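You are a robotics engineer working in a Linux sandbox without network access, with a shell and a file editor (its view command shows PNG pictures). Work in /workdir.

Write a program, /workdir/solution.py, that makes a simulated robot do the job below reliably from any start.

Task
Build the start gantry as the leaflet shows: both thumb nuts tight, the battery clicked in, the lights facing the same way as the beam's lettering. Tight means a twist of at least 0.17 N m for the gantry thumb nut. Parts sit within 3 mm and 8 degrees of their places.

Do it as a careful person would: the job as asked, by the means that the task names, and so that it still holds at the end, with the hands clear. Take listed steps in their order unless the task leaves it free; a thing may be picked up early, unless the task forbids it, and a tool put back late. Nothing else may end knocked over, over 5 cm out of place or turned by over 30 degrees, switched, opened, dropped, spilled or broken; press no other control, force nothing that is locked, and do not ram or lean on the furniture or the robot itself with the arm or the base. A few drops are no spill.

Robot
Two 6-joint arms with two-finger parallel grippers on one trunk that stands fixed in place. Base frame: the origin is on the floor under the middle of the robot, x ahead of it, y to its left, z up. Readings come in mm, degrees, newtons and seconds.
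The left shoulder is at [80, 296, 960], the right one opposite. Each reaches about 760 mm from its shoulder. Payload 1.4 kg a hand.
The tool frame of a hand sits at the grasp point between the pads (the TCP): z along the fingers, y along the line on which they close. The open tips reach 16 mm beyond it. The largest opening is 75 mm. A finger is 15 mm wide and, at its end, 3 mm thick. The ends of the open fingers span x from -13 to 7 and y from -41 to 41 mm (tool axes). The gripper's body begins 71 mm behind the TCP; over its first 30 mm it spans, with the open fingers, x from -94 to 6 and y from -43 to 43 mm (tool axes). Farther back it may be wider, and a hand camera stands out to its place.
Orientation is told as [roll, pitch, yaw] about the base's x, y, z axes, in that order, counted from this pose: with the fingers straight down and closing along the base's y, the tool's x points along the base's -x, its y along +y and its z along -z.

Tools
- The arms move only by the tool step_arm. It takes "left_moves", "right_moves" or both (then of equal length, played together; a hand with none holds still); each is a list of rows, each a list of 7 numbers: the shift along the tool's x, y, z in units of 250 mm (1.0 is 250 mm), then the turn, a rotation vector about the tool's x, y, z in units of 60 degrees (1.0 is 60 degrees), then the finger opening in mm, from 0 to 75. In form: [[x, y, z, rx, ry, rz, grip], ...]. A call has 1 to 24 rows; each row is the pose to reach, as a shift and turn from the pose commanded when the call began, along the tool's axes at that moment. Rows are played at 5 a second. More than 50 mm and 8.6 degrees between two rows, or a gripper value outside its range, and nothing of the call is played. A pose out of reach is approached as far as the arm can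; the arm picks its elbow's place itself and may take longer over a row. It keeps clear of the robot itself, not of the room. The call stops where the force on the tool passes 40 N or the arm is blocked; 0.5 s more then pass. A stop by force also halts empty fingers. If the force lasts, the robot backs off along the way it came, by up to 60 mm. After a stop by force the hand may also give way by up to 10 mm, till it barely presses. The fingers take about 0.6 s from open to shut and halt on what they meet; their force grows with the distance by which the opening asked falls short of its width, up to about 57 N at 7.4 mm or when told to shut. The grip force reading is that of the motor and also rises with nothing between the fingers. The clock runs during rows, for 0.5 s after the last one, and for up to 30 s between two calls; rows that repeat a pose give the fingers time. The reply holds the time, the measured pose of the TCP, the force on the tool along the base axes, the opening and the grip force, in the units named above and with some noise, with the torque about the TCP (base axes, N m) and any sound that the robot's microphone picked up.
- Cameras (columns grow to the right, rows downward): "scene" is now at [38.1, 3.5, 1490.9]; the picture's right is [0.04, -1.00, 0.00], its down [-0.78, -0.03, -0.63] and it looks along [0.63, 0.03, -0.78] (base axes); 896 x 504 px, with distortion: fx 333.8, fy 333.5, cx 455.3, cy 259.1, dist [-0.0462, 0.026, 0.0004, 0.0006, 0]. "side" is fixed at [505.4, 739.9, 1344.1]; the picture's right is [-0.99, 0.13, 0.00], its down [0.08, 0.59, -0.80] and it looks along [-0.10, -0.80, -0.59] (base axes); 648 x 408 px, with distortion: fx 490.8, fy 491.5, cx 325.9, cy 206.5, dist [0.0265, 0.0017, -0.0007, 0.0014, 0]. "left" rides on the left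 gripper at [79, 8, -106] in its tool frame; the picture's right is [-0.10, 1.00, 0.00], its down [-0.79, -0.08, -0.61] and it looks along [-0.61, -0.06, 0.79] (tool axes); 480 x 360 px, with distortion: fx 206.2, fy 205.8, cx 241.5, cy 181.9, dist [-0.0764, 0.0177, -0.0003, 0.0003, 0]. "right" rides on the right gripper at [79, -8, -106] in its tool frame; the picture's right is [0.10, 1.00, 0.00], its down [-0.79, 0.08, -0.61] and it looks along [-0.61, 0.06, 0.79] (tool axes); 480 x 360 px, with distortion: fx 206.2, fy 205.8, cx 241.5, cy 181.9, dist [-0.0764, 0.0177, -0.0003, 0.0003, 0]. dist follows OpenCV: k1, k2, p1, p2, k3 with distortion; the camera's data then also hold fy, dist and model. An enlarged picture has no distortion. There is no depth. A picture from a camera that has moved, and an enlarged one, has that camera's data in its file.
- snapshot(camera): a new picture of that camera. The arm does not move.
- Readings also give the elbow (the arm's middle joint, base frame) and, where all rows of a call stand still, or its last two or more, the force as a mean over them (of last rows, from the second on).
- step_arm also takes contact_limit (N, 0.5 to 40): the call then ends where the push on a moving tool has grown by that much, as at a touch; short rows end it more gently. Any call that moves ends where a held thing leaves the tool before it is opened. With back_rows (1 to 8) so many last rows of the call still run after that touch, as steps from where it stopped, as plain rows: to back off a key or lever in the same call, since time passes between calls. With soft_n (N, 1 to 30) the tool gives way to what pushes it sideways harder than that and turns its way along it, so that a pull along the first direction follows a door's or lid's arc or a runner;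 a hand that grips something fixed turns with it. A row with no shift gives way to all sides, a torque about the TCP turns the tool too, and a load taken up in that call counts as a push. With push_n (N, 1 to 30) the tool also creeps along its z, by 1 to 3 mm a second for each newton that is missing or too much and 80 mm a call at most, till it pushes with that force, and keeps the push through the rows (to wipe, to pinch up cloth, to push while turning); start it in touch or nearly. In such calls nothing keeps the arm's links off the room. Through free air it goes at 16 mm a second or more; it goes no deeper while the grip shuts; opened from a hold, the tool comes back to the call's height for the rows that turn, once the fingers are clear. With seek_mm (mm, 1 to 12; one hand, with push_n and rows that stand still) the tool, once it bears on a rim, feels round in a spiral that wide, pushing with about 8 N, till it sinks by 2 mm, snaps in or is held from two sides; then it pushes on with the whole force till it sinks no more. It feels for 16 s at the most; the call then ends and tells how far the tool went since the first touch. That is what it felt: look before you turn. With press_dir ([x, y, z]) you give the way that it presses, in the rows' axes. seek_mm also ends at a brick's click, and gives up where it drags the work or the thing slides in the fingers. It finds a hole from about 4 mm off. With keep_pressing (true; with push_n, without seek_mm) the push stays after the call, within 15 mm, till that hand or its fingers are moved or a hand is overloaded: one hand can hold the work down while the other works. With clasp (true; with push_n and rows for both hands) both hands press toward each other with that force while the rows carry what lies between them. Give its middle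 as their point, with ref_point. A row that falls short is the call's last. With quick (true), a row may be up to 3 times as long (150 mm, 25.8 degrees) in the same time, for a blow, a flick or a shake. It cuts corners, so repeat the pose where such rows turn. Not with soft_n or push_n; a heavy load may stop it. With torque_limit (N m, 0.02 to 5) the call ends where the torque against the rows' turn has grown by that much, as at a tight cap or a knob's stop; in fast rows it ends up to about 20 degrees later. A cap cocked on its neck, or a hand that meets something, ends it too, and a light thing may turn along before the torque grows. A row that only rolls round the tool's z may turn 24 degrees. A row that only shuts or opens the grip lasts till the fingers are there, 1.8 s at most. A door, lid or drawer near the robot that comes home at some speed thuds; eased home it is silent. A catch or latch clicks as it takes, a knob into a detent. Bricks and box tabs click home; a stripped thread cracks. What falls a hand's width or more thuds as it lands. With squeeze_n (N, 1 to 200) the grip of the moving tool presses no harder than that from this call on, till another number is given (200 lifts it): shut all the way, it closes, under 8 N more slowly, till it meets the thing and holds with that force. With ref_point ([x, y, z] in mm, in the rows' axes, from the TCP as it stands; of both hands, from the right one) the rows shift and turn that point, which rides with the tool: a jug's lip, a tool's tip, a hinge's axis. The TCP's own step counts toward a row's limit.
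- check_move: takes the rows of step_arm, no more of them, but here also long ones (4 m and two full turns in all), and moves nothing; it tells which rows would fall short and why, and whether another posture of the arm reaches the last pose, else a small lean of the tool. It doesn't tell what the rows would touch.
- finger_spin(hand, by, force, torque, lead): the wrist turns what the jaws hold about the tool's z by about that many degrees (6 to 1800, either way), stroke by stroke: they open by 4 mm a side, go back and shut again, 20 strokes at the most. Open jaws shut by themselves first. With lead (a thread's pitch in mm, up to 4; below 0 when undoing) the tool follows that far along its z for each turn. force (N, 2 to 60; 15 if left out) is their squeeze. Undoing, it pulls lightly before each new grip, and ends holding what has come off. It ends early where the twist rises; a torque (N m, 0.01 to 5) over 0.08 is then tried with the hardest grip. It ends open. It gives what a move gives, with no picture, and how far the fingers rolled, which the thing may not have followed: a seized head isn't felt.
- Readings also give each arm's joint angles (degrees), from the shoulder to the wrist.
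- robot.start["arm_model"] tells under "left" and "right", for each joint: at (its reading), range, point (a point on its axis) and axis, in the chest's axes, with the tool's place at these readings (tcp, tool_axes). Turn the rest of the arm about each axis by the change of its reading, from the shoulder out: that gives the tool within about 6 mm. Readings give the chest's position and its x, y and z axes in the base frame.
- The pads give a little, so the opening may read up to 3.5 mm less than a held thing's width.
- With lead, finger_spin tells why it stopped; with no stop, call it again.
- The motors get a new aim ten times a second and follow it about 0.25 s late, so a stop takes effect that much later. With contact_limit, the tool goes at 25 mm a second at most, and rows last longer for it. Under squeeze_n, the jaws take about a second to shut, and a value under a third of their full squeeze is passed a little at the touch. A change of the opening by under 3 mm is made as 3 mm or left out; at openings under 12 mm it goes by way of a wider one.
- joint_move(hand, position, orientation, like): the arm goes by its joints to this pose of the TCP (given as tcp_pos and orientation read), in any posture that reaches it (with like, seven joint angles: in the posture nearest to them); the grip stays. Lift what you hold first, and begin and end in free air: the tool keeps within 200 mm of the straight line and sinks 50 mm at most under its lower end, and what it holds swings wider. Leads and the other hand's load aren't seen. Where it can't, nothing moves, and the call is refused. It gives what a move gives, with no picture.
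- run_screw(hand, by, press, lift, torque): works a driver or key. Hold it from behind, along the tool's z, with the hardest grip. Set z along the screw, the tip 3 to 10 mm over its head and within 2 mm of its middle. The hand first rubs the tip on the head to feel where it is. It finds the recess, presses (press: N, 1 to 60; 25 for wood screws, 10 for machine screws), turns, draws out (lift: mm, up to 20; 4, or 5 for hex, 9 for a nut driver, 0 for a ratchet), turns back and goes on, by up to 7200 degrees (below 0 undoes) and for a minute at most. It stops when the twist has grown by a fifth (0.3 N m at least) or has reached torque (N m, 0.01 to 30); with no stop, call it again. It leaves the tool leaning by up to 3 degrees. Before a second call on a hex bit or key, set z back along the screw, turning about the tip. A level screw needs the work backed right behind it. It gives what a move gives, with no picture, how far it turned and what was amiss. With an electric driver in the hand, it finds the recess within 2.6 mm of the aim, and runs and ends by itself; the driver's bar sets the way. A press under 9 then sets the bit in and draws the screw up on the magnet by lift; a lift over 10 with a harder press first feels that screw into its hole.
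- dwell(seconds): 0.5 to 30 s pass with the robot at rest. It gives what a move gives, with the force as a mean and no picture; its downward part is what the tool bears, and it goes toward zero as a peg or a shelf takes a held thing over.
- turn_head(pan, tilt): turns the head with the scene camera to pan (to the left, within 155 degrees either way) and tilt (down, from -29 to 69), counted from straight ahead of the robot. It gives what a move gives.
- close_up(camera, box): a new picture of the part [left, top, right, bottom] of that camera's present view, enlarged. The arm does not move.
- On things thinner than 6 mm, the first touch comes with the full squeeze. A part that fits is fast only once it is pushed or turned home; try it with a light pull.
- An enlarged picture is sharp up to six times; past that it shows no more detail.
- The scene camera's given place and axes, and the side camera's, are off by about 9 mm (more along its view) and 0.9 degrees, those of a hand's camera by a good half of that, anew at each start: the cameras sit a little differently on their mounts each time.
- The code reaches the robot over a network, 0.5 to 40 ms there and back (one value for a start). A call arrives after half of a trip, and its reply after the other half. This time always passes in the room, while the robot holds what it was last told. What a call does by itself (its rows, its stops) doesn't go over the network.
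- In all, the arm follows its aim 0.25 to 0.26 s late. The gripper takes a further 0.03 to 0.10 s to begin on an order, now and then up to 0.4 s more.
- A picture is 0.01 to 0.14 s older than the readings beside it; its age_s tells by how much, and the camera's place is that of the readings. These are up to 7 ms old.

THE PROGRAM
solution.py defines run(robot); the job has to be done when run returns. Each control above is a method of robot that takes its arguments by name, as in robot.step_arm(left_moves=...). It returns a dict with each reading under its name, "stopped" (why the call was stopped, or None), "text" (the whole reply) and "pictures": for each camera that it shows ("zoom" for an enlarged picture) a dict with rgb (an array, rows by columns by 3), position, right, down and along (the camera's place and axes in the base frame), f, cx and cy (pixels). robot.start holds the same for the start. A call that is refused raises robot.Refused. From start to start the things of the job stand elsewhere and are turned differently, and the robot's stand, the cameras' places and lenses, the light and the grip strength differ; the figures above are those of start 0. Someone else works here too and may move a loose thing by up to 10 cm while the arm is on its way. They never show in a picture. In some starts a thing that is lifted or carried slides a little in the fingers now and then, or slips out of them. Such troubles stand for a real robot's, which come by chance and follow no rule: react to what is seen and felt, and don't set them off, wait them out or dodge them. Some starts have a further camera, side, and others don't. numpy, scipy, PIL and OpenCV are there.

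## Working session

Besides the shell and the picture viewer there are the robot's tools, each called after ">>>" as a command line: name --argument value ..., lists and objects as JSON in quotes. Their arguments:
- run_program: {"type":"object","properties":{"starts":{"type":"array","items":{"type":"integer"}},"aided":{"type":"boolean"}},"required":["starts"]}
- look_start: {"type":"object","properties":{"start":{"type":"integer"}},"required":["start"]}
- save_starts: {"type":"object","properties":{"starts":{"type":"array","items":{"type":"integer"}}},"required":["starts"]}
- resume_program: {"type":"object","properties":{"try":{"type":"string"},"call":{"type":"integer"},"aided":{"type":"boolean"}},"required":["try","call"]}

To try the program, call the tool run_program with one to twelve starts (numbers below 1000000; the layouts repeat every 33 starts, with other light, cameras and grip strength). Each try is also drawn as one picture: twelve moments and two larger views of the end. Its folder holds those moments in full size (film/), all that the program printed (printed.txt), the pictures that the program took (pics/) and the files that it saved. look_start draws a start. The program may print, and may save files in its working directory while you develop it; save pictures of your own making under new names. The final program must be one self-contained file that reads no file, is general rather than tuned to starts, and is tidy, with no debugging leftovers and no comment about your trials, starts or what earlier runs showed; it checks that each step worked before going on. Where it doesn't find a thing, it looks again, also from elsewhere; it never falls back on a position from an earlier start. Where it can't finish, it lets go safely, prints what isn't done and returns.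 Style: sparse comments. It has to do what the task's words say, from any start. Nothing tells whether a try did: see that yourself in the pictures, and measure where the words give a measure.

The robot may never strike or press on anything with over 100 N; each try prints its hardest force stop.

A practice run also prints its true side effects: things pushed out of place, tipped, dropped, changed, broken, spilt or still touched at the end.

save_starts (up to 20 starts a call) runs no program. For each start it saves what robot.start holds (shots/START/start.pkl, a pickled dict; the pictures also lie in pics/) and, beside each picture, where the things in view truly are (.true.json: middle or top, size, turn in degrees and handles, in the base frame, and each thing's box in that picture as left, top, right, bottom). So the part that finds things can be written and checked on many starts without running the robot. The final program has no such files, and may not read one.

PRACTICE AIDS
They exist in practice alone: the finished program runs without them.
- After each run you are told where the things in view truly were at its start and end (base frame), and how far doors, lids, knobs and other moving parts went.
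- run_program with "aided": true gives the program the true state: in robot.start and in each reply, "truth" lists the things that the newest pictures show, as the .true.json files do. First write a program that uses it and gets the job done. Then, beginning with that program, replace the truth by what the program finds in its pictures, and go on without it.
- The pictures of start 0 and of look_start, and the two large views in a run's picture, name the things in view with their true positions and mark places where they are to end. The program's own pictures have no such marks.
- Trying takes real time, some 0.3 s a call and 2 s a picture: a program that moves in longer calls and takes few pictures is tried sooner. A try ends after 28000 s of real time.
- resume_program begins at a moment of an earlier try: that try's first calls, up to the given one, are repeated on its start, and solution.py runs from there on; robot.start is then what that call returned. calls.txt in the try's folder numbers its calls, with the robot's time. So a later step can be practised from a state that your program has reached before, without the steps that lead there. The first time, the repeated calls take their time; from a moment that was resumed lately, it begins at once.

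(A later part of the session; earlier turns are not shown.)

```bash
cd /workdir && cat src/i_build.py
```

```text
# ---------------------------------------------------------------- building

# A part's parent, the poses that fill its place there, how high above them it begins to enter and by which points,
# below which height it has entered, and its play once it sits.
Seat = collections.namedtuple('Seat', 'parent poses entry tips inside play')
NUT_SEAT, THREAD_TOP, NUT_WIDTH = PLATE + TOWER + BEAM, 149.0, 25.2
NUT_GRASP = tf((0, 0, 20.5), ry(math.pi))
NUT_TORQUE = 0.38
RODS = (-ROD_X, ROD_X)
CARRY_HEIGHTS = (14, 28, 42, 58)


def all_seats():
    """The seats in the leaflet's order."""
    def at(xs, z, twins=spins(1)):
        return np.vstack([tf((x, 0, z)) @ twins for x in xs])

    def seat(parent, poses, entry, inside=None, tips=np.zeros((1, 3)), play=variance((0.3, 0.3, 0.3), (1, 1, 2))):
        return Seat(parent, poses, entry, tips, inside or entry - 5, play)

    seats = {'tower ' + n: seat('base', at(RODS, PLATE, spins(4)), ROD_TOP - PLATE) for n in '12'}
    seats['beam'] = seat('base', at([0], PLATE + TOWER, spins(2)), ROD_TOP - PLATE - TOWER, tips=np.outer(RODS, EX),
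                         play=variance((0.4, 0.4, 0.2), (0.2, 0.05, 0.15)))
    for n in '12':
        seats['nut ' + n] = seat('base', at(RODS, THREAD_TOP, spins(24)), ROD_TOP - THREAD_TOP)
    seats['battery'] = seat('beam', at([BATTERY_X], BEAM, spins(2)), 7, 6.3)
    for colour in ('red', 'green', 'yellow'):
        seats[colour + ' light'] = seat('beam', at([LIGHT_X[colour]], BEAM - PEG), PEG)
    seats['flag'] = seat('beam', at([FLAG_X], BEAM - PEG), PEG)
    return seats


def rod_thing():
    shape = Shape(1e3, 1e3)
    shape.prism(ring(3, 8), 0, ROD_TOP, ANY)
    return Thing(shape.done(), ANY, (0, 0, 0), 1, [], [(1, (-3, -2, 100), (3, 2, 158), [(0, 0, 140)])], spins(24))


def stretch(sites):
    """How far the farther rod stands from the shoulder on its side."""
    rods = sites[:, None, :2, 3] + sites[:, None, :2, 0] * np.array(RODS)[:, None]
    return np.linalg.norm(rods[..., None, :] - [shoulder(hand)[:2] for hand in SIDE], axis=-1).min(2).max(1)


class Builder(Hands):
    """Builds the gantry step by step."""

    def __init__(self, robot):
        super().__init__(robot)
        self.seats, self.placed, self.fast, self.done, self.site = all_seats(), {}, set(), set(), None
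        self.ignorance, self.attempts, self.stuck = self.belief.copy(), collections.Counter(), set()

    def persist(self, step, *args):
        """Repeats a step after mishaps and changes, till it works or they have been too many."""
        patience, shaken = 12.0, False
        while True:
            try:
                if shaken:
                    self.recover()
                return step(*args)
            except Exception as trouble:
                self.note(f'TROUBLE {trouble}' + ('' if isinstance(trouble, Trouble) else traceback.format_exc()))  #D
                patience, shaken = patience - (0.7 if isinstance(trouble, Changed) else 2), True
                if patience < 0:
                    raise Trouble(trouble) from trouble

    def get_ready(self):
        for hand, arm in self.arms.items():
            self.park(hand) if self.eyes.known else arm.follow([PARKED[hand]])
        self.belief.restore(self.ignorance)
        self.eyes.known.clear()
        self.eyes.face_table()
        self.eyes.find_table(self.eyes.overview())
        self.survey()
        if 'base' in self.missing():
            raise Trouble('the base was not found')
        for hand in SIDE:
            self.calibrate(hand)
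        self.park(hand)
        view = self.eyes.picture(SCENE, self.eyes.corners('base'), 20)
        self.attempts['base'] += 1
        if not self.eyes.measure([view], 'base') or self.eyes.surprise > SURPRISING * 4 ** self.attempts['base']:
            raise Trouble('the cameras do not agree on the base')

    def free_seats(self, name):
        taken = [S[:3, 3] for other, S in self.placed.items() if other != name and other[:-1] == name[:-1]]
        return np.array([S for S in self.seats[name].poses if all(np.linalg.norm(S[:3, 3] - p) > 50 for p in taken)])

    def needs(self, name):
        """What a part's seat asks of the hand that brings it."""
        return dict(rise=self.seats[name].entry + 20, firm=name == 'battery')

    # ------------------------------------------------------------ a place to build on

    def sweep(self, site, height):
        """The poses that the base passes on its way to a site."""
        start = self.pose('base')
        return [('base', raised(nudged(start, gap(site, start) * k), height)) for k in np.linspace(0, 1, 5)]

    def way(self):
        """The room that the base needs to get to its site; none if it is there."""
        there = np.linalg.norm(gap(self.site, self.pose('base')) * (1, 1, 1, 0, 0, ROD_X)) < 10
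        return [] if there else self.sweep(self.site, CARRY_HEIGHTS[-1]) + [('base', self.site)]

    def choose_site(self):
        """Where the base should stand for the wrists to turn both nuts; the fewer things in the way, the better."""
        if self.pose('base')[1, 0] < 0:
            self.belief.relabel('base', spins(2)[1])
        start = self.pose('base')
        sites = np.array([start] + [tf((x, y, TABLE), rz(yaw * RAD)) for x in range(340, 451, 10)
                                    for y in range(-70, 71, 10) for yaw in range(75, 106, 5)])
        far = stretch(sites)
        cost = (np.maximum(far - 385, 0) / 11 + 50 * (far > 420) + abs(sites[:, 0, 0]) * 6 + np.maximum(380 - sites[:, 0, 3], 0) / 20
                + np.linalg.norm(sites[:, :2, 3] - start[:2, 3], axis=1) / 100)
        cost[1:] += 2.5 + 100 * (self.elbow_room('base', sites[1:], []) < 8)
        for name, T in self.layout('base'):
            P = (apply(T, self.balls[name][:, :3]) - sites[1:, None, :3, 3]) @ sites[1:, :3, :3]
            spare = (block_distance(P, tf(), np.array([150, 35, 150])) - self.balls[name][:, 3]).min(1)
            price = 100 if name in SCENERY else 25 if name in self.stuck else 2.5
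            cost[1:] += price * (spare < 18) + 0.5 * np.exp(-spare.clip(0) / 40)
        self.note(f'site {sites[cost.argmin(), :2, 3]} {heading(sites[cost.argmin()]) / RAD:.0f} cost {cost.min():.1f} from {start[:2, 3]}')  #D
        return sites[cost.argmin()]

    def outlook(self, name):
        """The layout as it will be when this part's turn comes, and the poses that the part then has to reach."""
        poses, names = {'base': self.site}, list(self.seats)
        for earlier in names[:names.index(name)]:
            poses[earlier] = poses[self.seats[earlier].parent] @ self.seats[earlier].poses[-(earlier[-1] == '2')]
        goals = poses[self.seats[name].parent] @ self.seats[name].poses
        if name[-1] in '12':
            poses.pop(name[:-1] + '1', None)
        return list(poses.items()) + self.layout('base', *names[:names.index(name) + 1]), goals

    def holes(self, name):
        """The seats in which a part with a peg may wait for another grasp: any way round, in its own or the flag's hole."""
        places = {LIGHT_X.get(name.split()[0], FLAG_X), FLAG_X} if name.endswith(('light', 'flag')) else ()
        return [tf((x, 0, BEAM - PEG)) @ S for x in sorted(places) for S in spins(4)]

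    def route_for(self, name, layout, goals, now=None, keep_off=(), without=(), start=None):
        layout, now = ([item for item in items or () if item[0] not in without] for items in (layout, now))

        def rests():
            yield from self.rests(name, layout + list(keep_off))
            if self.holes(name):
                yield goals[0] @ inv(self.seats[name].poses[0]) @ self.holes(name), [1.5] * len(self.holes(name))

        return plan(self.worlds(layout), self.things[name], self.grasps[name], self.pose(name) if start is None else start,
                    goals, self.needs(name), rests, self.worlds(now) if now else None)

    def route_aside(self, name, keep_off, without=(), start=None):
        """A move that puts a part where it can be fetched when its turn comes."""
        (layout, goals), now = self.outlook(name), self.layout(name)
        return self.route_for(name, layout + now, goals, now, keep_off, without, start)

    def unblock(self, name, route, keep_off=(), gently=False):
        """Moves what keeps a part from being fetched, or else shoves the part; `route` plans it without some others."""
        T = self.pose(name)
        near = [other for other in self.near([(name, T)], 130) if other != name]
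        near = sorted(near, key=lambda other: not route([other])) if near and route(near) else []
        fence = [(name, tf(shift) @ T) for shift in lifted(ring(90, 10), 0)]
        for other in near:
            move = self.route_aside(other, fence + list(keep_off))
            if move:
                self.note(f'== {other} blocks {name}: {move.hand} {move.cost:.1f} to {move.stop[:3, 3]}')  #D
                self.transfer(other, move)
                return True
        low = [other for other in near if self.eyes.corners(other)[:, 2].max() < TABLE + 32]
        return not gently and (any(self.shove(other, keep_off) for other in low)
                               or self.shove(name, keep_off, lambda end: route(start=end)))

    def face_beam(self):
        """Settles which way round the beam is to go: the way in which it and the parts on it are easier brought."""
        seat, efforts = all_seats()['beam'], []
        names = [name for name in self.loose() if name == 'beam' or self.seats[name].parent == 'beam']
        for S in seat.poses:
            self.seats['beam'] = seat._replace(poses=S[None])
            moves = {name: self.route_for(name, *self.outlook(name)) or self.route_aside(name, self.way()) for name in names}
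            efforts.append(sum(move.cost if move else 60 if name == 'beam' else 25 for name, move in moves.items()))
        self.seats['beam'] = seat._replace(poses=seat.poses[[np.argmin(efforts)]])
        self.note(f'site beam {np.array(efforts)}')  #D

    def clear_site(self, way):
        """Moves the parts that lie in the base's way, or that could not be fetched once the gantry stands."""
        waiting = [name for name in self.seats if name in self.eyes.known]
        for again in range(4):
            for name in [name for name in waiting if name in self.eyes.known]:
                blocking = name in self.near(way, 12)
                later = None if blocking else self.route_for(name, *self.outlook(name))
                if later and later.cost < 12:
                    waiting.remove(name)
                    continue
                move = self.route_aside(name, way)
                if move and (not later or move.cost < later.cost + 2):
                    self.note(f'== staging {name} blocking {blocking} later {later and later.cost} {move.hand} {move.cost:.1f} to {move.stop[:3, 3]}')  #D
                    self.transfer(name, move)
                elif later or (again and not self.unblock(name, functools.partial(self.route_aside, name, way), way,
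                                                          gently=not blocking and bool(way or name.startswith('tower')))):
                    self.note(f'leaving {name} {later and later.cost}')  #D
                    waiting.remove(name)

    def transfer(self, name, move):
        """Picks a part up, and takes it to the move's stop if there is one."""
        arm, height = self.arms[move.hand], 28 + (self.seats[name].entry if self.belief.parent[name] else 0)
        self.pick(name, move)
        self.placed.pop(name, None)
        self.fast.discard(name)
        arm.line(raised(arm.pose, height), speed=10)
        self.check_hold(move.hand, name)
        if move.stop is not None and on_beam(move.stop):
            hole = min(self.holes(name), key=lambda S: abs(self.pose('beam') @ S - move.stop).sum())
            self.insert(name, move.hand, hole)
        elif move.stop is not None:
            self.put_down(name, move.hand, move.stop)

    def carry_base(self):
        """Takes the base to the site, with a hand at the top of each rod."""
        start, rod = self.pose('base'), rod_thing()
        height = next((h for h in CARRY_HEIGHTS if all(
            self.elbow_room(name, T[None], self.sweep(self.site, h), False)[0] > 9 for name, T in self.layout('base', 'leaflet'))), CARRY_HEIGHTS[-1])
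        grasps, worlds = Grasps(rod), self.worlds(self.layout('base'))
        for hand in SIDE:
            self.park(hand)
        for hand, side in SIDE.items():
            twins = tf((ROD_X * side, 0, 0)) @ rod.twins
            cost = grasps.costs + sum(grasps.table(worlds[hand], T @ twins, rise=height + 5) for T in (start, self.site))
            cost += 3 * np.maximum((start @ twins[:, None] @ grasps.poses)[..., 1, 2] * side, 0)
            if np.isinf(cost.min()):
                raise Trouble(f'the {hand} hand finds no hold on the base')
            twin, grasp = np.unravel_index(cost.argmin(), cost.shape)
            self.approach(hand, 'base', twins[twin] @ grasps.poses[grasp], 22)
        for hand in SIDE:
            self.shut(hand, 'base', 6)
        start = self.pose('base')
        holds, weight = {hand: inv(start) @ arm.pose for hand, arm in self.arms.items()}, dict.fromkeys(SIDE, 4.0)

        def go(a, b, speed):
            n = math.ceil(max(np.linalg.norm(gap(b, a) * (1, 1, 1, 0, 0, 150)) / speed, 1))
            poses = np.array([nudged(a, gap(b, a) * (k + 1) / n) for k in range(n)])
            play({arm: arm.commands(arm.path(poses @ holds[hand]), weight[hand]) for hand, arm in self.arms.items()})
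            sag = {hand: (b @ holds[hand] - arm.pose)[2, 3] for hand, arm in self.arms.items()}
            self.note(f'carry sag {sag} weight {weight} off {gap(self.arms["left"].pose, b @ holds["left"]) / SC}')  #D
            if min(arm.width for arm in self.arms.values()) < 3:
                raise Trouble('the base has slipped')
            return sag

        try:
            here = start
            for k in range(4):
                sag = go(here, raised(start, height + k), 5)
                here = raised(start, height + k)
                if max(sag.values()) < 4:
                    break
                weight = {hand: np.clip(weight[hand] + sag[hand] / 3.5, 0, 10) for hand in SIDE}
            go(here, raised(self.site, height), 14)
            go(raised(self.site, height), raised(self.site, -3), 4)
        finally:
            self.set_base_down(holds)

    def set_base_down(self, holds):
        for force in (3, 5, 0):
            play({arm: ([arm.read + arm.strain(-force * EZ)] * 3, None) for arm in self.arms.values()})
        poses = [arm.pose @ inv(holds[hand]) for hand, arm in self.arms.items()]
        rods = [apply(T, (ROD_X * side, 0, ROD_TOP)) for T, side in zip(poses, SIDE.values())]
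        along = rods[0] - rods[1]
        self.belief.put('base', None, tf(np.r_[np.mean(rods, axis=0)[:2], TABLE], rz(math.atan2(along[1], along[0]))),
                        variance((3, 3, 0.3), (0.2, 0.2, 1.2)))
< truncated lines 269-366 >
...asures a part and its parent together, close up where they meet. Returns whether a camera saw both."""
        eyes, parent, both = self.eyes, self.seats[name].parent, False
        for camera in cameras:
            close = eyes.picture(camera, np.vstack([eyes.corners(name), self.mouths(name, S)]),
                                 6 + 2 * eyes.spread(camera, name))
            found = eyes.measure([eyes.picture(camera, eyes.corners(parent), 6), close], parent)
            if self.holder(name):
                if self.arms[self.holder(name)].width < 8:
                    raise Trouble(f'the {name} has slipped')
                self.belief.loosen(name, sliding(0.15, 0.2))
                both |= bool(eyes.pursue([close], name, sliding(3, 4)) and found)
            else:
                both |= bool(eyes.measure([close], name) and found)
        return both

    def post_witness(self, hand, name, S):
        """Brings the other hand's camera to where it sees from the side what this hand's sees only in depth."""
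        arm, other, seat = self.arms[hand], OTHER[hand], self.seats[name]
        mouths, tool = self.mouths(name, S), self.tool(name, S, seat.entry + 3)
        point, (q, low) = mouths.mean(0), arm.path([tool, self.tool(name, S, 0)])
        options = np.array(self.viewpoints(other, point, 240 + 0.4 * np.ptp(mouths[:, 1]), 25, (0.1, 0.7)))
        if len(options):
            options = options[World(self.eyes, other, [], low).clearance(options, self.arms[other].width) > 20]
        if not len(options):
            return [hand + ' camera', SCENE]
        eyes = (fk(other, options) @ tf(MOUNT))[:, :3, 3]
        merit = np.linalg.norm(np.cross(unit(eyes - point), unit(apply(tool, MOUNT) - point)), axis=1)
        merit -= np.linspace(0, 0.15, len(options))
        for shape, T in [(Balls(hand, q, arm.width), tf()), (self.eyes.shape(hand), tool)] + [
                (self.things[thing].shape, T) for thing, T in self.layout(seat.parent)]:
            for spot in point + np.outer((3, 12), EZ):
                merit -= 0.4 * shape.hides(apply(inv(T), eyes), apply(inv(T), spot))
        self.note(f'witness merit {merit.max():.2f} of {len(options)} from {eyes[merit.argmax()] - point}')  #D
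        self.travel(other, options[merit.argmax()])
        self.look(other, 'base')
        return [hand + ' camera', other + ' camera']

    def line_up(self, hand, name, S, cameras, aside):
        """Holds a part just over its mouth, so that the shoulder alone would lower it in."""
        arm, entry = self.arms[hand], self.seats[name].entry
        arm.line(self.tool(name, S, entry + 7), speed=8)
        for k in range(4):
            if not self.watch(cameras, name, S) and not self.watch([SCENE], name, S):
                raise Trouble(f'the {name} was not seen over its place')
            tip = self.belief.local[name][:3, 3]
            way = arm.arc(tip)
            if arm.settle(tf(3 * way + aside) @ self.tool(name, S, entry), tip, 0.3 + 0.05 * k, 1.3, 1.2,
                          0.25 if name == 'beam' else 1.2, way=way):
                break
        self.note(f'aligned {k} {self.offset(name, S) / SC} way {way[:2]} sd {np.sqrt(np.diag(self.belief.doubt(self.seats[name].parent, name))) / SC}')  #D

    def within(self, name, S, height):
        """Whether a part is in line with its seat, and lower over it than that."""
        off = self.offset(name, S)
        return off[2] < height and np.linalg.norm(off[:2]) < 4

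    def enter(self, hand, name, S, cameras, leeway):
        """Lowers a part into its mouth, and rubs it about if it bears on the rim. Returns whether it is in."""
        arm, inside, tip = self.arms[hand], self.seats[name].inside, self.belief.local[name][:3, 3]
        arm.sink(12, tip)
        if self.offset(name, S)[2] > self.seats[name].entry + 1:
            arm.sink(12, tip)
        self.note(f'sunk {self.offset(name, S) / SC}')  #D
        if not self.within(name, S, inside):
            arm.wiggle(tip, 1.5, 4)
            self.note(f'wiggled {self.offset(name, S) / SC}')  #D
        self.jostle()
        self.watch(cameras, name, S)
        self.note(f'seen {self.offset(name, S) / SC}')  #D
        entered = self.within(name, S, inside + leeway)
        self.feel(hand, name, S, entered)
        return entered

    def feel(self, hand, name, S, entered):
        """Mends the one thing that the hand's camera judges badly, a part's distance, by what the part has met."""
        seat, off = self.seats[name], self.offset(name, S)
        if len(seat.tips) == 1 and name != 'battery' and (entered or abs(off[2] - seat.entry) < 5):
            sight = np.r_[2 * unit(self.belief.local[name][:3, 3] - MOUNT) * (1, 0, 1), 0, 0, 0]
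            self.belief.loosen(name, np.outer(sight, sight))
            felt = tf(S[:3, 3] + (seat.entry - 0.4) * EZ, turn(off[3:]) @ S[:3, :3])
            self.belief.observe(seat.parent, name, felt,
                                np.linalg.inv(variance((0.5, 0.5, 1e3) if entered else (1e3, 1e3, 0.5), 1e3)))
            self.note(f'felt {self.offset(name, S) / SC}')  #D

    def run_home(self, hand, name, S, cameras):
        """Takes a part that has entered all the way down. Returns whether it got there."""
        arm, tip = self.arms[hand], self.belief.local[name][:3, 3]
        for level in (90, 14, 0):
            if level < self.offset(name, S)[2] - 8:
                arm.line(self.tool(name, S, level), speed=8)
                self.jostle()
                self.watch(cameras, name, S)
                self.note(f'lowered {self.offset(name, S) / SC}')  #D
        for again in range(3):
            if again:
                arm.wiggle(tip, 1.5, 6)
            arm.press(8, tip)
            self.jostle()
            self.watch(cameras, name, S)
            self.note(f'pressed {self.offset(name, S) / SC}')  #D
            if self.within(name, S, 1.8 + 0.5 * again):
                return True
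        return False

    def click_in(self, hand, name, S, cameras):
        """Presses a part that stands in its socket harder and harder. Returns whether it clicked home."""
        arm, tip = self.arms[hand], self.belief.local[name][:3, 3]
        self.park(OTHER[hand])
        arm.heard = ''
        with contextlib.suppress(Stopped):
            for force in range(9, 37, 3):
                arm.press(force, tip)
                self.note(f'pressed {force} {self.offset(name, S) / SC} {arm.reply[hand + "_contact_force"]}')  #D
                if 'snap' in arm.heard or 'click' in arm.heard:
                    self.fast.add(name)
                    break
        arm.relax()
        self.jostle()
        return name in self.fast or (self.watch(cameras, name, S) and self.within(name, S, 1.5))

    def lead_in(self, hand, name, S, cameras):
        """Tries till a part is home, a little more aside each time; draws it out again if it will not go."""
        arm, finish = self.arms[hand], self.click_in if name == 'battery' else self.run_home
        try:
            for attempt in range(5):
                self.line_up(hand, name, S, cameras, rz(2.4 * attempt) @ EX * 0.3 * attempt * (attempt > 1))
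                if self.enter(hand, name, S, cameras, 0.35 * attempt) and finish(hand, name, S, cameras):
                    return
                arm.relax()
                arm.regain()
            raise Trouble(f'the {name} did not go in')
        except Trouble:
            arm.line(raised(arm.pose, max(self.seats[name].entry + 12 - self.offset(name, S)[2], 5)), speed=8)
            raise

    def insert(self, name, hand, S):
        arm, seat = self.arms[hand], self.seats[name]
        self.park(OTHER[hand])
        self.travel(hand, arm.path([self.tool(name, S, seat.entry + 20)])[0])
        self.check_hold(hand, name)
        self.look(hand, seat.parent)
        cameras = self.post_witness(hand, name, S)
        self.placed[name] = S
        self.lead_in(hand, name, S, cameras)
        arm.relax()
        self.jostle()
        self.release(hand, name, seat.parent)
        if not self.sits(name, cameras):
            raise Trouble(f'the {name} does not sit in its place')

    def onlookers(self, name, cameras):
        """Cameras that may show a part: these, the head's, and then the hands' from one place after another."""
        yield cameras
        yield [SCENE]
        for hand in sorted(SIDE, key=lambda hand: -SIDE[hand] * self.pose(name)[1, 3]):
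            self.park(OTHER[hand])
            for q in self.viewpoints(hand, self.eyes.corners(name).mean(0), 220, 25, (0.3, 0.9))[:9:4]:
                self.travel(hand, q)
                yield [hand + ' camera']

    def sits(self, name, cameras=()):
        """Looks whether a part sits where it was last placed; one that was made fast need not be made out."""
        seat, S, sightings = self.seats[name], self.placed[name], 0
        self.belief.put(name, seat.parent, S, variance((1, 1, 2), (2, 2, 3)))
        self.eyes.known += [name] * (name not in self.eyes.known)
        for cameras in self.onlookers(name, cameras):
            if self.watch(cameras, name, S):
                self.note(f'seated {cameras} {self.offset(name, S) / SC}')  #D
                if self.within(name, S, 2.5) and np.linalg.norm(self.offset(name, S)[3:5]) < 6 * RAD:
                    self.belief.put(name, seat.parent, S, seat.play)
                    return True
                sightings += 1
                if sightings == 3:
                    break
        if sightings:
            self.fast.discard(name)
            del self.placed[name]
        elif name not in self.fast:
            self.lose(name)
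        return name in self.fast

    # ------------------------------------------------------------ making parts fast

    def stroke(self, hand, name):
        """The joint angles of the longest clockwise stroke round a nut, and the grasp that begins it."""
        N = tf(self.pose(name)[:3, 3])
        angles = np.arange(360, -361, -7.8) * RAD
        tools = np.array([N @ tf(R=rz(a)) @ NUT_GRASP for a in angles])
        path = self.arms[hand].solve(tools)
        good = room(path) > 0.5
        good[good] = self.worlds(self.layout(name))[hand].clearance(path[good], NUT_WIDTH + OPENING) > -2 if good.any() else []
        runs = [list(run) for ok, run in itertools.groupby(range(len(path)), lambda k: good[k]) if ok]
        run = max(runs, key=len, default=[])
        return tools[run], path[run]

    def tighten(self, hand, name):
        """Twists a nut harder and harder in a firm grip. Returns whether it stood the torque."""
        arm, turned, torques = self.arms[hand], 0.0, [0.0]
        self.shut(hand, name, NUT_WIDTH)
        for k in range(40):
            turned += arm.twist(min(0.42 + 0.015 * k, 0.8), 3)
            torques.append(arm.reply[hand + '_moment'][2])
            if min(torques[-2:]) > NUT_TORQUE or turned > (50 if max(torques) > 0.15 else 12):
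                break
        self.note(f'twists {np.array(torques)} turned {turned:.1f}')  #D
        arm.relax()
        return min(torques[-2:]) > NUT_TORQUE

    def screw(self, name):
        """Runs a nut down stroke by stroke, in a light grip that would slip at the seat, and then tightens it."""
        hand = max(SIDE, key=lambda hand: len(self.stroke(hand, name)[0]))
        arm, cameras = self.arms[hand], [hand + ' camera']
        S = tf(np.r_[self.placed[name][:2, 3], NUT_SEAT])
        tools, path = self.stroke(hand, name)
        self.note(f'== screw {name} {hand} stroke {7.8 * len(path)}')  #D
        if len(path) < 6:
            raise Trouble(f'no hand can turn the {name}')
        self.park(OTHER[hand])
        self.approach(hand, name, inv(self.pose(name)) @ tools[2], NUT_WIDTH + OPENING)
        stalled = False
        for _ in range(4000 // len(path) // 7):
            tools, path = self.stroke(hand, name)
            arm.settle(tools[0], across=1.5, up=1.2, tilt=3, yaw=25, tries=2)
            if stalled and self.tighten(hand, name):
                break
            self.shut(hand, name, NUT_WIDTH, 14)
            commands, way = arm.commands(self.stroke(hand, name)[1][1 + 4 * stalled:], -3)
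            try:
                arm.send(commands[:-1], way, torque_limit=0.1)
                stalled = np.linalg.norm(gap(arm.pose, tools[-1])[:2]) > 5
            except Stopped as e:
                self.note(f'stopped {e}'[:70])  #D
                stalled = True
            self.note(f'stroke off {gap(arm.pose, tools[-1]) / SC} lag {(ik(hand, arm.aim) - arm.read)[5] / RAD:.1f} m {arm.reply[hand + "_moment"][2]}')  #D
            arm.fingers(NUT_WIDTH + OPENING)
            self.jostle()
            self.belief.loosen(name, variance((0.1, 0.1, 0.7), (0.2, 0.2, 0)))
            self.wind_back(hand, name)
            self.watch(cameras, name, S)
            self.placed[name] = raised(S, self.offset(name, S)[2])
            stalled |= self.offset(name, S)[2] < -1
            self.note(f'   nut {self.offset(name, S)[:3]} base {self.pose("base")[:2, 3]} {heading(self.pose("base")) / RAD:.1f}')  #D
        else:
            raise Trouble(f'the {name} did not come tight')
        arm.fingers(NUT_WIDTH + OPENING)
        self.jostle()
        self.withdraw(hand)
        self.placed[name] = S
        self.fast.add(name)
        if not self.sits(name, cameras):
            raise Trouble(f'the {name} is fast, but not down on the beam')

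    def wind_back(self, hand, name):
        arm, path = self.arms[hand], self.stroke(hand, name)[1]
        arm.follow(path[max(np.linalg.norm(path - arm.q, axis=1).argmin() - 1, 0)::-1], 48)

    # ------------------------------------------------------------ the whole job

    def step(self, name):
        """Does what is left to do with a part."""
        self.done.discard(name)
        self.free_hands(name)
        if name in self.placed and (name not in self.eyes.known or self.belief.parent[name] == self.seats[name].parent):
            self.sits(name)
        if not self.at_home(name):
            self.mount(name)
        if name.startswith('nut'):
            self.screw(name)
        self.done.add(name)

    def stand_down(self):
        self.free_hands()
        for hand in SIDE:
            self.park(hand)

    def build(self):
        self.persist(self.get_ready)
        self.persist(self.make_room)
        for name in self.seats:
            self.persist(self.step, name)
        self.persist(self.stand_down)
        for name in [name for name, seat in self.seats.items() if seat.parent == 'beam']:
            self.persist(self.step, name)


def run(robot):
    builder = Builder(robot)
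    for phase in (builder.build, lambda: builder.persist(builder.stand_down)):
        try:
            phase()
        except Trouble as trouble:
            print(f'Could not go on: {trouble}.')
    left = [name for name in builder.seats if name not in builder.done]
    print(f'Not done: {", ".join(left)}.' if left else 'The gantry is built.')
```

```bash
cd /workdir && cat src/f_eyes.py | head -130; cat t59.py
```

```text
# ---------------------------------------------------------------- the things

UPRIGHT, OVER = np.eye(3), rx(math.pi)
FACE_UP, FACE_DOWN, LEFT_DOWN, RIGHT_DOWN = (r(a * RAD) for r, a in ((rx, -90), (rx, 90), (ry, -90), (ry, 90)))
ANY_FACE = [(R, 360) for R in (UPRIGHT, FACE_UP, FACE_DOWN, LEFT_DOWN, RIGHT_DOWN, OVER)]
LAST_RESORT = 30


def spins(n):
    return np.array([tf(R=rz(2 * math.pi * k / n)) for k in range(n)])


class Thing:
    """A shape with what is needed to find it and to handle it.

    Its colour shows along a spine of some girth. `rests` pairs each tilt in which it can lie with the turn that
    repeats it, `tippy` is the cost of putting it down so, and `twins` are the turns that leave it looking the same.
    A pinch is an axis, two corners 1 mm inside the block that the fingers take, and the points to take it at;
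    without points it is taken as low as the table allows.
    """

    def __init__(self, shape, colour, spine, girth, rests, pinches=(), twins=spins(1), tippy=(0,) * 6):
        self.shape, self.colour, self.girth, self.rests = shape, colour, girth, rests
        self.pinches, self.twins, self.tippy = pinches, twins, tippy
        self.spine = np.atleast_2d(np.array(spine, float))


def nearest_twin(thing, T, wanted):
    """The symmetry by which a pose comes nearest to another."""
    return max(thing.twins, key=lambda S: np.trace(wanted[:3, :3].T @ T[:3, :3] @ S[:3, :3]))


def all_things():
    def along(a, b, n=8):
        return np.linspace(a, b, n)

    things = {
        'leaflet': Thing(leaflet_shape(), WHITE, along((-210, 0, 0), (210, 0, 0)), 10, [(rz(-110 * RAD), 40)]),
        'base': Thing(base_shape(), CHEQUER, along((-90, 0, 5), (90, 0, 5)), 18, [(UPRIGHT, 180)], twins=spins(2)),
        'beam': Thing(beam_shape(), BLUE, along((-130, 0, 10), (130, 0, 10)), 12, ANY_FACE[:3] + ANY_FACE[5:],
                      [(axis, (-50, -12, 1), (50, 12, 15), [(x, 0, 8)]) for axis, x in ((1, -2), (2, -13))],
                      tippy=(0, 0, 0, LAST_RESORT)),
        'rack': Thing(rack_shape(), SHADE, along((-78, 0, 16), (78, 0, 16), 4), 5, [(rz(60 * RAD), 60)], twins=spins(2)),
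        'battery': Thing(battery_shape(), DARK, (0, 0, 23), 12,
                         [(FACE_UP, 360), (LEFT_DOWN, 360), (UPRIGHT, 180), (OVER, 180)],
                         [(axis, (-12, -7.5, 1), (12, 7.5, 45), points) for axis, points in enumerate((
                             [(0, 0, 23), (0, -4, 27), (0, 4, 27), (0, 0, 36)], [(0, 0, 23), (0, 0, 36)],
                             [(0, 0, 23), (0, -4, 23), (0, 4, 23)]))],
                         spins(2), (0, 0.5, 0.2, LAST_RESORT)),
        'flag': Thing(flag_shape(), WHITE, (0, 0, 22), 8, ANY_FACE[:4],
                      [(axis, (-8, -8, 13), (8, 8, 33), [(0, 0, 23), (0, 0, 28)] + edge)
                       for axis, edge in enumerate(([(0, y, 30) for y in (-5, -3, 3, 5)], []))],
                      tippy=(7, 0, 0, LAST_RESORT))}
    for name, colour in (('red', RED), ('yellow', YELLOW), ('green', GREEN)):
        things[name + ' light'] = Thing(light_shape(colour), colour, (0, 0, 26), 11, ANY_FACE,
                                        [(0, (-11, -9, 13), (11, 9, 39), [(0, 0, 29), (0, 0, 20)]),
                                         (1, (-9, -12, 17), (9, 9, 37), [(0, -1.5, 29)])], tippy=(1, 0, 0.3, 0, 0, 0))
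    for number in '12':
        things['tower ' + number] = Thing(
            tower_shape(), GREY, along((0, 0, 10), (0, 0, 110)), 11, [(UPRIGHT, 90), (LEFT_DOWN, 180)],
            [(1, (-12, -11, 0), (12, 11, 120), [(0, 0, 108), (0, 0, 92), (0, 0, 70)])],
            np.vstack([spins(4), spins(4) @ tf((0, 0, TOWER), OVER)]), (0, LAST_RESORT))
    for number in '12':
        things['nut ' + number] = Thing(nut_shape(), ORANGE, (0, 0, 8), 10, [(UPRIGHT, 1), (FACE_UP, 360), (OVER, 1)],
                                        [(1, (-4, -11.6, 1), (4, 11.6, NUT), [])], spins(24), (0, 4, LAST_RESORT))
    return things


# ---------------------------------------------------------------- looking

MOUNT = np.array([79.5, 7.75, -106.35])
SCENE = 'scene camera'
SURPRISING = 25
CHEQUER_REPEATS = 14 * np.array([(2, 0, 0), (-2, 0, 0), (1, 1, 0), (1, -1, 0), (-1, 1, 0), (-1, -1, 0)])
hand_model = functools.lru_cache(8)(lambda halves: hand_shape(halves / 2))


class Eyes:
    """Takes pictures, and brings the belief in line with what they show."""

    def __init__(self, robot, belief, arms, things):
        self.robot, self.belief, self.arms, self.things = robot, belief, arms, things
        self.known, self.phantoms, self.wood = [], [], (195, 158, 104)
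        self.surprise = self.merit = 0.0
        self.lenses = {name + ' camera': picture for name, picture in robot.start['pictures'].items()}
        for hand in SIDE:
            M = inv(read_pose(robot.start, hand)) @ camera_pose(self.lenses[hand + ' camera'])
            belief.put(hand + ' camera', hand, tf(MOUNT * (1, SIDE[hand], 1), M[:3, :3]), variance((4.5, 3, 5.5), 0.45))

    def face_table(self):
        self.robot.turn_head(pan=0, tilt=56)
        picture = self.robot.snapshot(camera='scene')['pictures']['scene']
        self.belief.put(SCENE, 'robot', camera_pose(picture), variance(8, 0.8))

    def shape(self, name):
        return hand_model(round(2 * self.arms[name].width)) if name in SIDE else self.things[name].shape

    def corners(self, name):
        return apply(self.belief.pose(name), self.shape(name).corners)

    def picture(self, camera, points=None, margin=0.0):
        """An enlarged picture that holds these points and `margin` mm round them; without points, the whole view."""
        lens, C = self.lenses[camera], self.belief.pose(camera)
        size = np.array(lens['rgb'].shape[1::-1])
        low, high = np.zeros(2), size
        if points is not None:
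            c = apply(inv(C), np.atleast_2d(points))
            depth = np.maximum(c[:, 2:], 20)
            xy = c[:, :2] / depth
            r2 = np.minimum((xy ** 2).sum(1, keepdims=True), 2.5)
            k1, k2 = lens.get('dist', (0, 0))[:2]
            uv = xy * (1 + k1 * r2 + k2 * r2 ** 2) * lens['f'] + (lens['cx'], lens['cy'])
            pad = margin * lens['f'] / depth
            low, high = np.clip((uv - pad).min(0), 0, size), np.clip((uv + pad).max(0), 0, size)
        half = size / 2 * np.clip(((high - low) / size).max(), 1 / 6, 1)
        middle = np.clip((low + high) / 2, half, size - half)
        box = [int(v) for v in np.r_[middle - half, middle + half]]
        view = View(self.robot.close_up(camera=camera.split()[0], box=box)['pictures']['zoom'], C, self.wood)
        view.camera, self.wood = camera, view.wood
        return view

    def blockers(self, view, name, centre, reach):
        """What may stand between the camera and a ball."""
        eye, found = view.pose[:3, 3], []
        way, distance = unit(centre - eye), np.linalg.norm(centre - eye)
        for other in self.known + list(SIDE):
            if other == name:
                continue
exec(open('ckj.py').read())
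exec('def short(t)'+open('t25.py').read().split("def short(t)")[1].split("if __name__")[0])
for a in sys.argv[1:]:
    s,k=map(int,a.split(':'));j=fresh(s);rng=np.random.default_rng(s*7+k);OUT.clear();t0=time.time();res='ok'
    for n,r in (('nut 1',1),('nut 2',1+k%2)):
        t=j.things[n];j.belief.put(n,None,resting(t.shape,rz(rng.uniform(0,7))@t.rests[r][0],j.pose(n)[:2,3]),np.eye(6)*1e-6)
    try:
        j.persist(j.make_room)
        for n in list(j.seats)[:5]: j.persist(j.step,n)
    except Trouble as e: res='FAIL '+str(e)
    print(a,res,f'cpu {time.time()-t0:.0f}',[short(t) for t in OUT if 'nut' in t][:12],flush=True)
```

```bash
cd /workdir && sed -n 266,368p src/i_build.py
```

```text
        along = rods[0] - rods[1]
        self.belief.put('base', None, tf(np.r_[np.mean(rods, axis=0)[:2], TABLE], rz(math.atan2(along[1], along[0]))),
                        variance((3, 3, 0.3), (0.2, 0.2, 1.2)))
        for arm in self.arms.values():
            arm.fingers(22)
        for hand in SIDE:
            self.withdraw(hand)
            self.look(hand, 'base')
        self.note(f'base off site {gap(self.pose("base"), self.site) / SC}')  #D

    def make_room(self):
        self.free_hands()
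        self.search(self.seats)
        if self.site is None:
            self.site = self.choose_site()
            self.face_beam()
        if self.way():
            self.clear_site(self.way())
            self.search(self.seats)
            if self.near([('base', self.site)], 6):
                self.stuck.update(self.near([('base', self.site)], 6))
                self.site = None
                raise Changed('the place for the base is not clear')
            self.carry_base()
        self.site = self.pose('base')
        self.clear_site([])

    def free_hands(self, but=None):
        for hand in SIDE:
            if self.held(hand) not in (None, but):
                self.put_down(self.held(hand), hand)

    # ------------------------------------------------------------ fitting the parts

    def at_home(self, name):
        """Whether a part is believed to be in its own seat, the right way round."""
        return (name in self.placed and self.belief.parent[name] == self.seats[name].parent
                and any(np.allclose(S[:2], self.placed[name][:2]) for S in self.seats[name].poses))

    def mount(self, name):
        """Fetches a part, by way of the table or a spare hole where it needs another grasp, and fits it."""
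        seat = self.seats[name]
        for _ in range(8):
            hand = self.holder(name)
            if hand:
                seats = self.free_seats(name)
                costs = self.fitness(hand, name, self.pose(seat.parent) @ seats, **self.needs(name))
                self.attempts[name] += 1
                if np.isfinite(costs.min()) and self.attempts[name] % 3:
                    return self.insert(name, hand, seats[costs.argmin()])
                self.grasps[name].shun(inv(self.belief.local[name]), 0.3)
                self.put_down(name, hand)
            self.survey()
            if name not in self.eyes.known:
                self.search([name])
            if name not in self.eyes.known:
                raise Trouble(f'the {name} was not found')
            route = functools.partial(self.route_for, name, self.layout(name), self.pose(seat.parent) @ self.free_seats(name), None, ())
            move = route()
            if move is None:
                if self.unblock(name, route):
                    continue
                self.find_afresh(self.near([(name, self.pose(name))], 80))
                raise Trouble(f'no way was found to bring the {name} to its place')
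            self.note(f'== {name}: {move.hand} cost {move.cost:.1f} tilt {math.acos(-(self.pose(name) @ move.twin @ self.grasps[name].poses[move.grasp])[2, 2]) / RAD:.0f} stop {None if move.stop is None else move.stop[:3, 3]}')  #D
            if name != 'battery' or self.belief.parent[name] is None:
                self.transfer(name, move)
            elif self.press_again(name, move):
                return
        raise Trouble(f'the {name} was not brought into a fit grasp')

    def press_again(self, name, move):
        """Grips a part that seems to stand too high in its socket, and presses it. Returns whether it is home."""
        seat = self.seats[name]
        self.pick(name, move)
        S = min(seat.poses, key=lambda S: abs(self.offset(name, S)[5]))
        if not (self.within(name, S, seat.entry + 2) and self.click_in(move.hand, name, S, [move.hand + ' camera'])):
            return False
        self.release(move.hand, name, seat.parent)
        self.belief.put(name, seat.parent, S, seat.play)
        self.placed[name] = S
        self.fast.add(name)
        return True

    def offset(self, name, S):
        """How a part lies against a seat, in the parent's axes."""
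        return gap(inv(self.pose(self.seats[name].parent)) @ self.pose(name), S)

    def jostle(self):
        self.belief.loosen('base', variance((1, 1, 0.02), (0.02, 0.02, 0.4)))

    def tool(self, name, S, height):
        """The pose of the tool that holds a part so high over its seat."""
        return raised(self.pose(self.seats[name].parent) @ S, height) @ inv(self.belief.local[name])

    def mouths(self, name, S):
        seat = self.seats[name]
        return apply(raised(self.pose(seat.parent) @ S, seat.entry), seat.tips)

    def watch(self, cameras, name, S):
        """Measures a part and its parent together, close up where they meet. Returns whether a camera saw both."""
        eyes, parent, both = self.eyes, self.seats[name].parent, False
        for camera in cameras:
```

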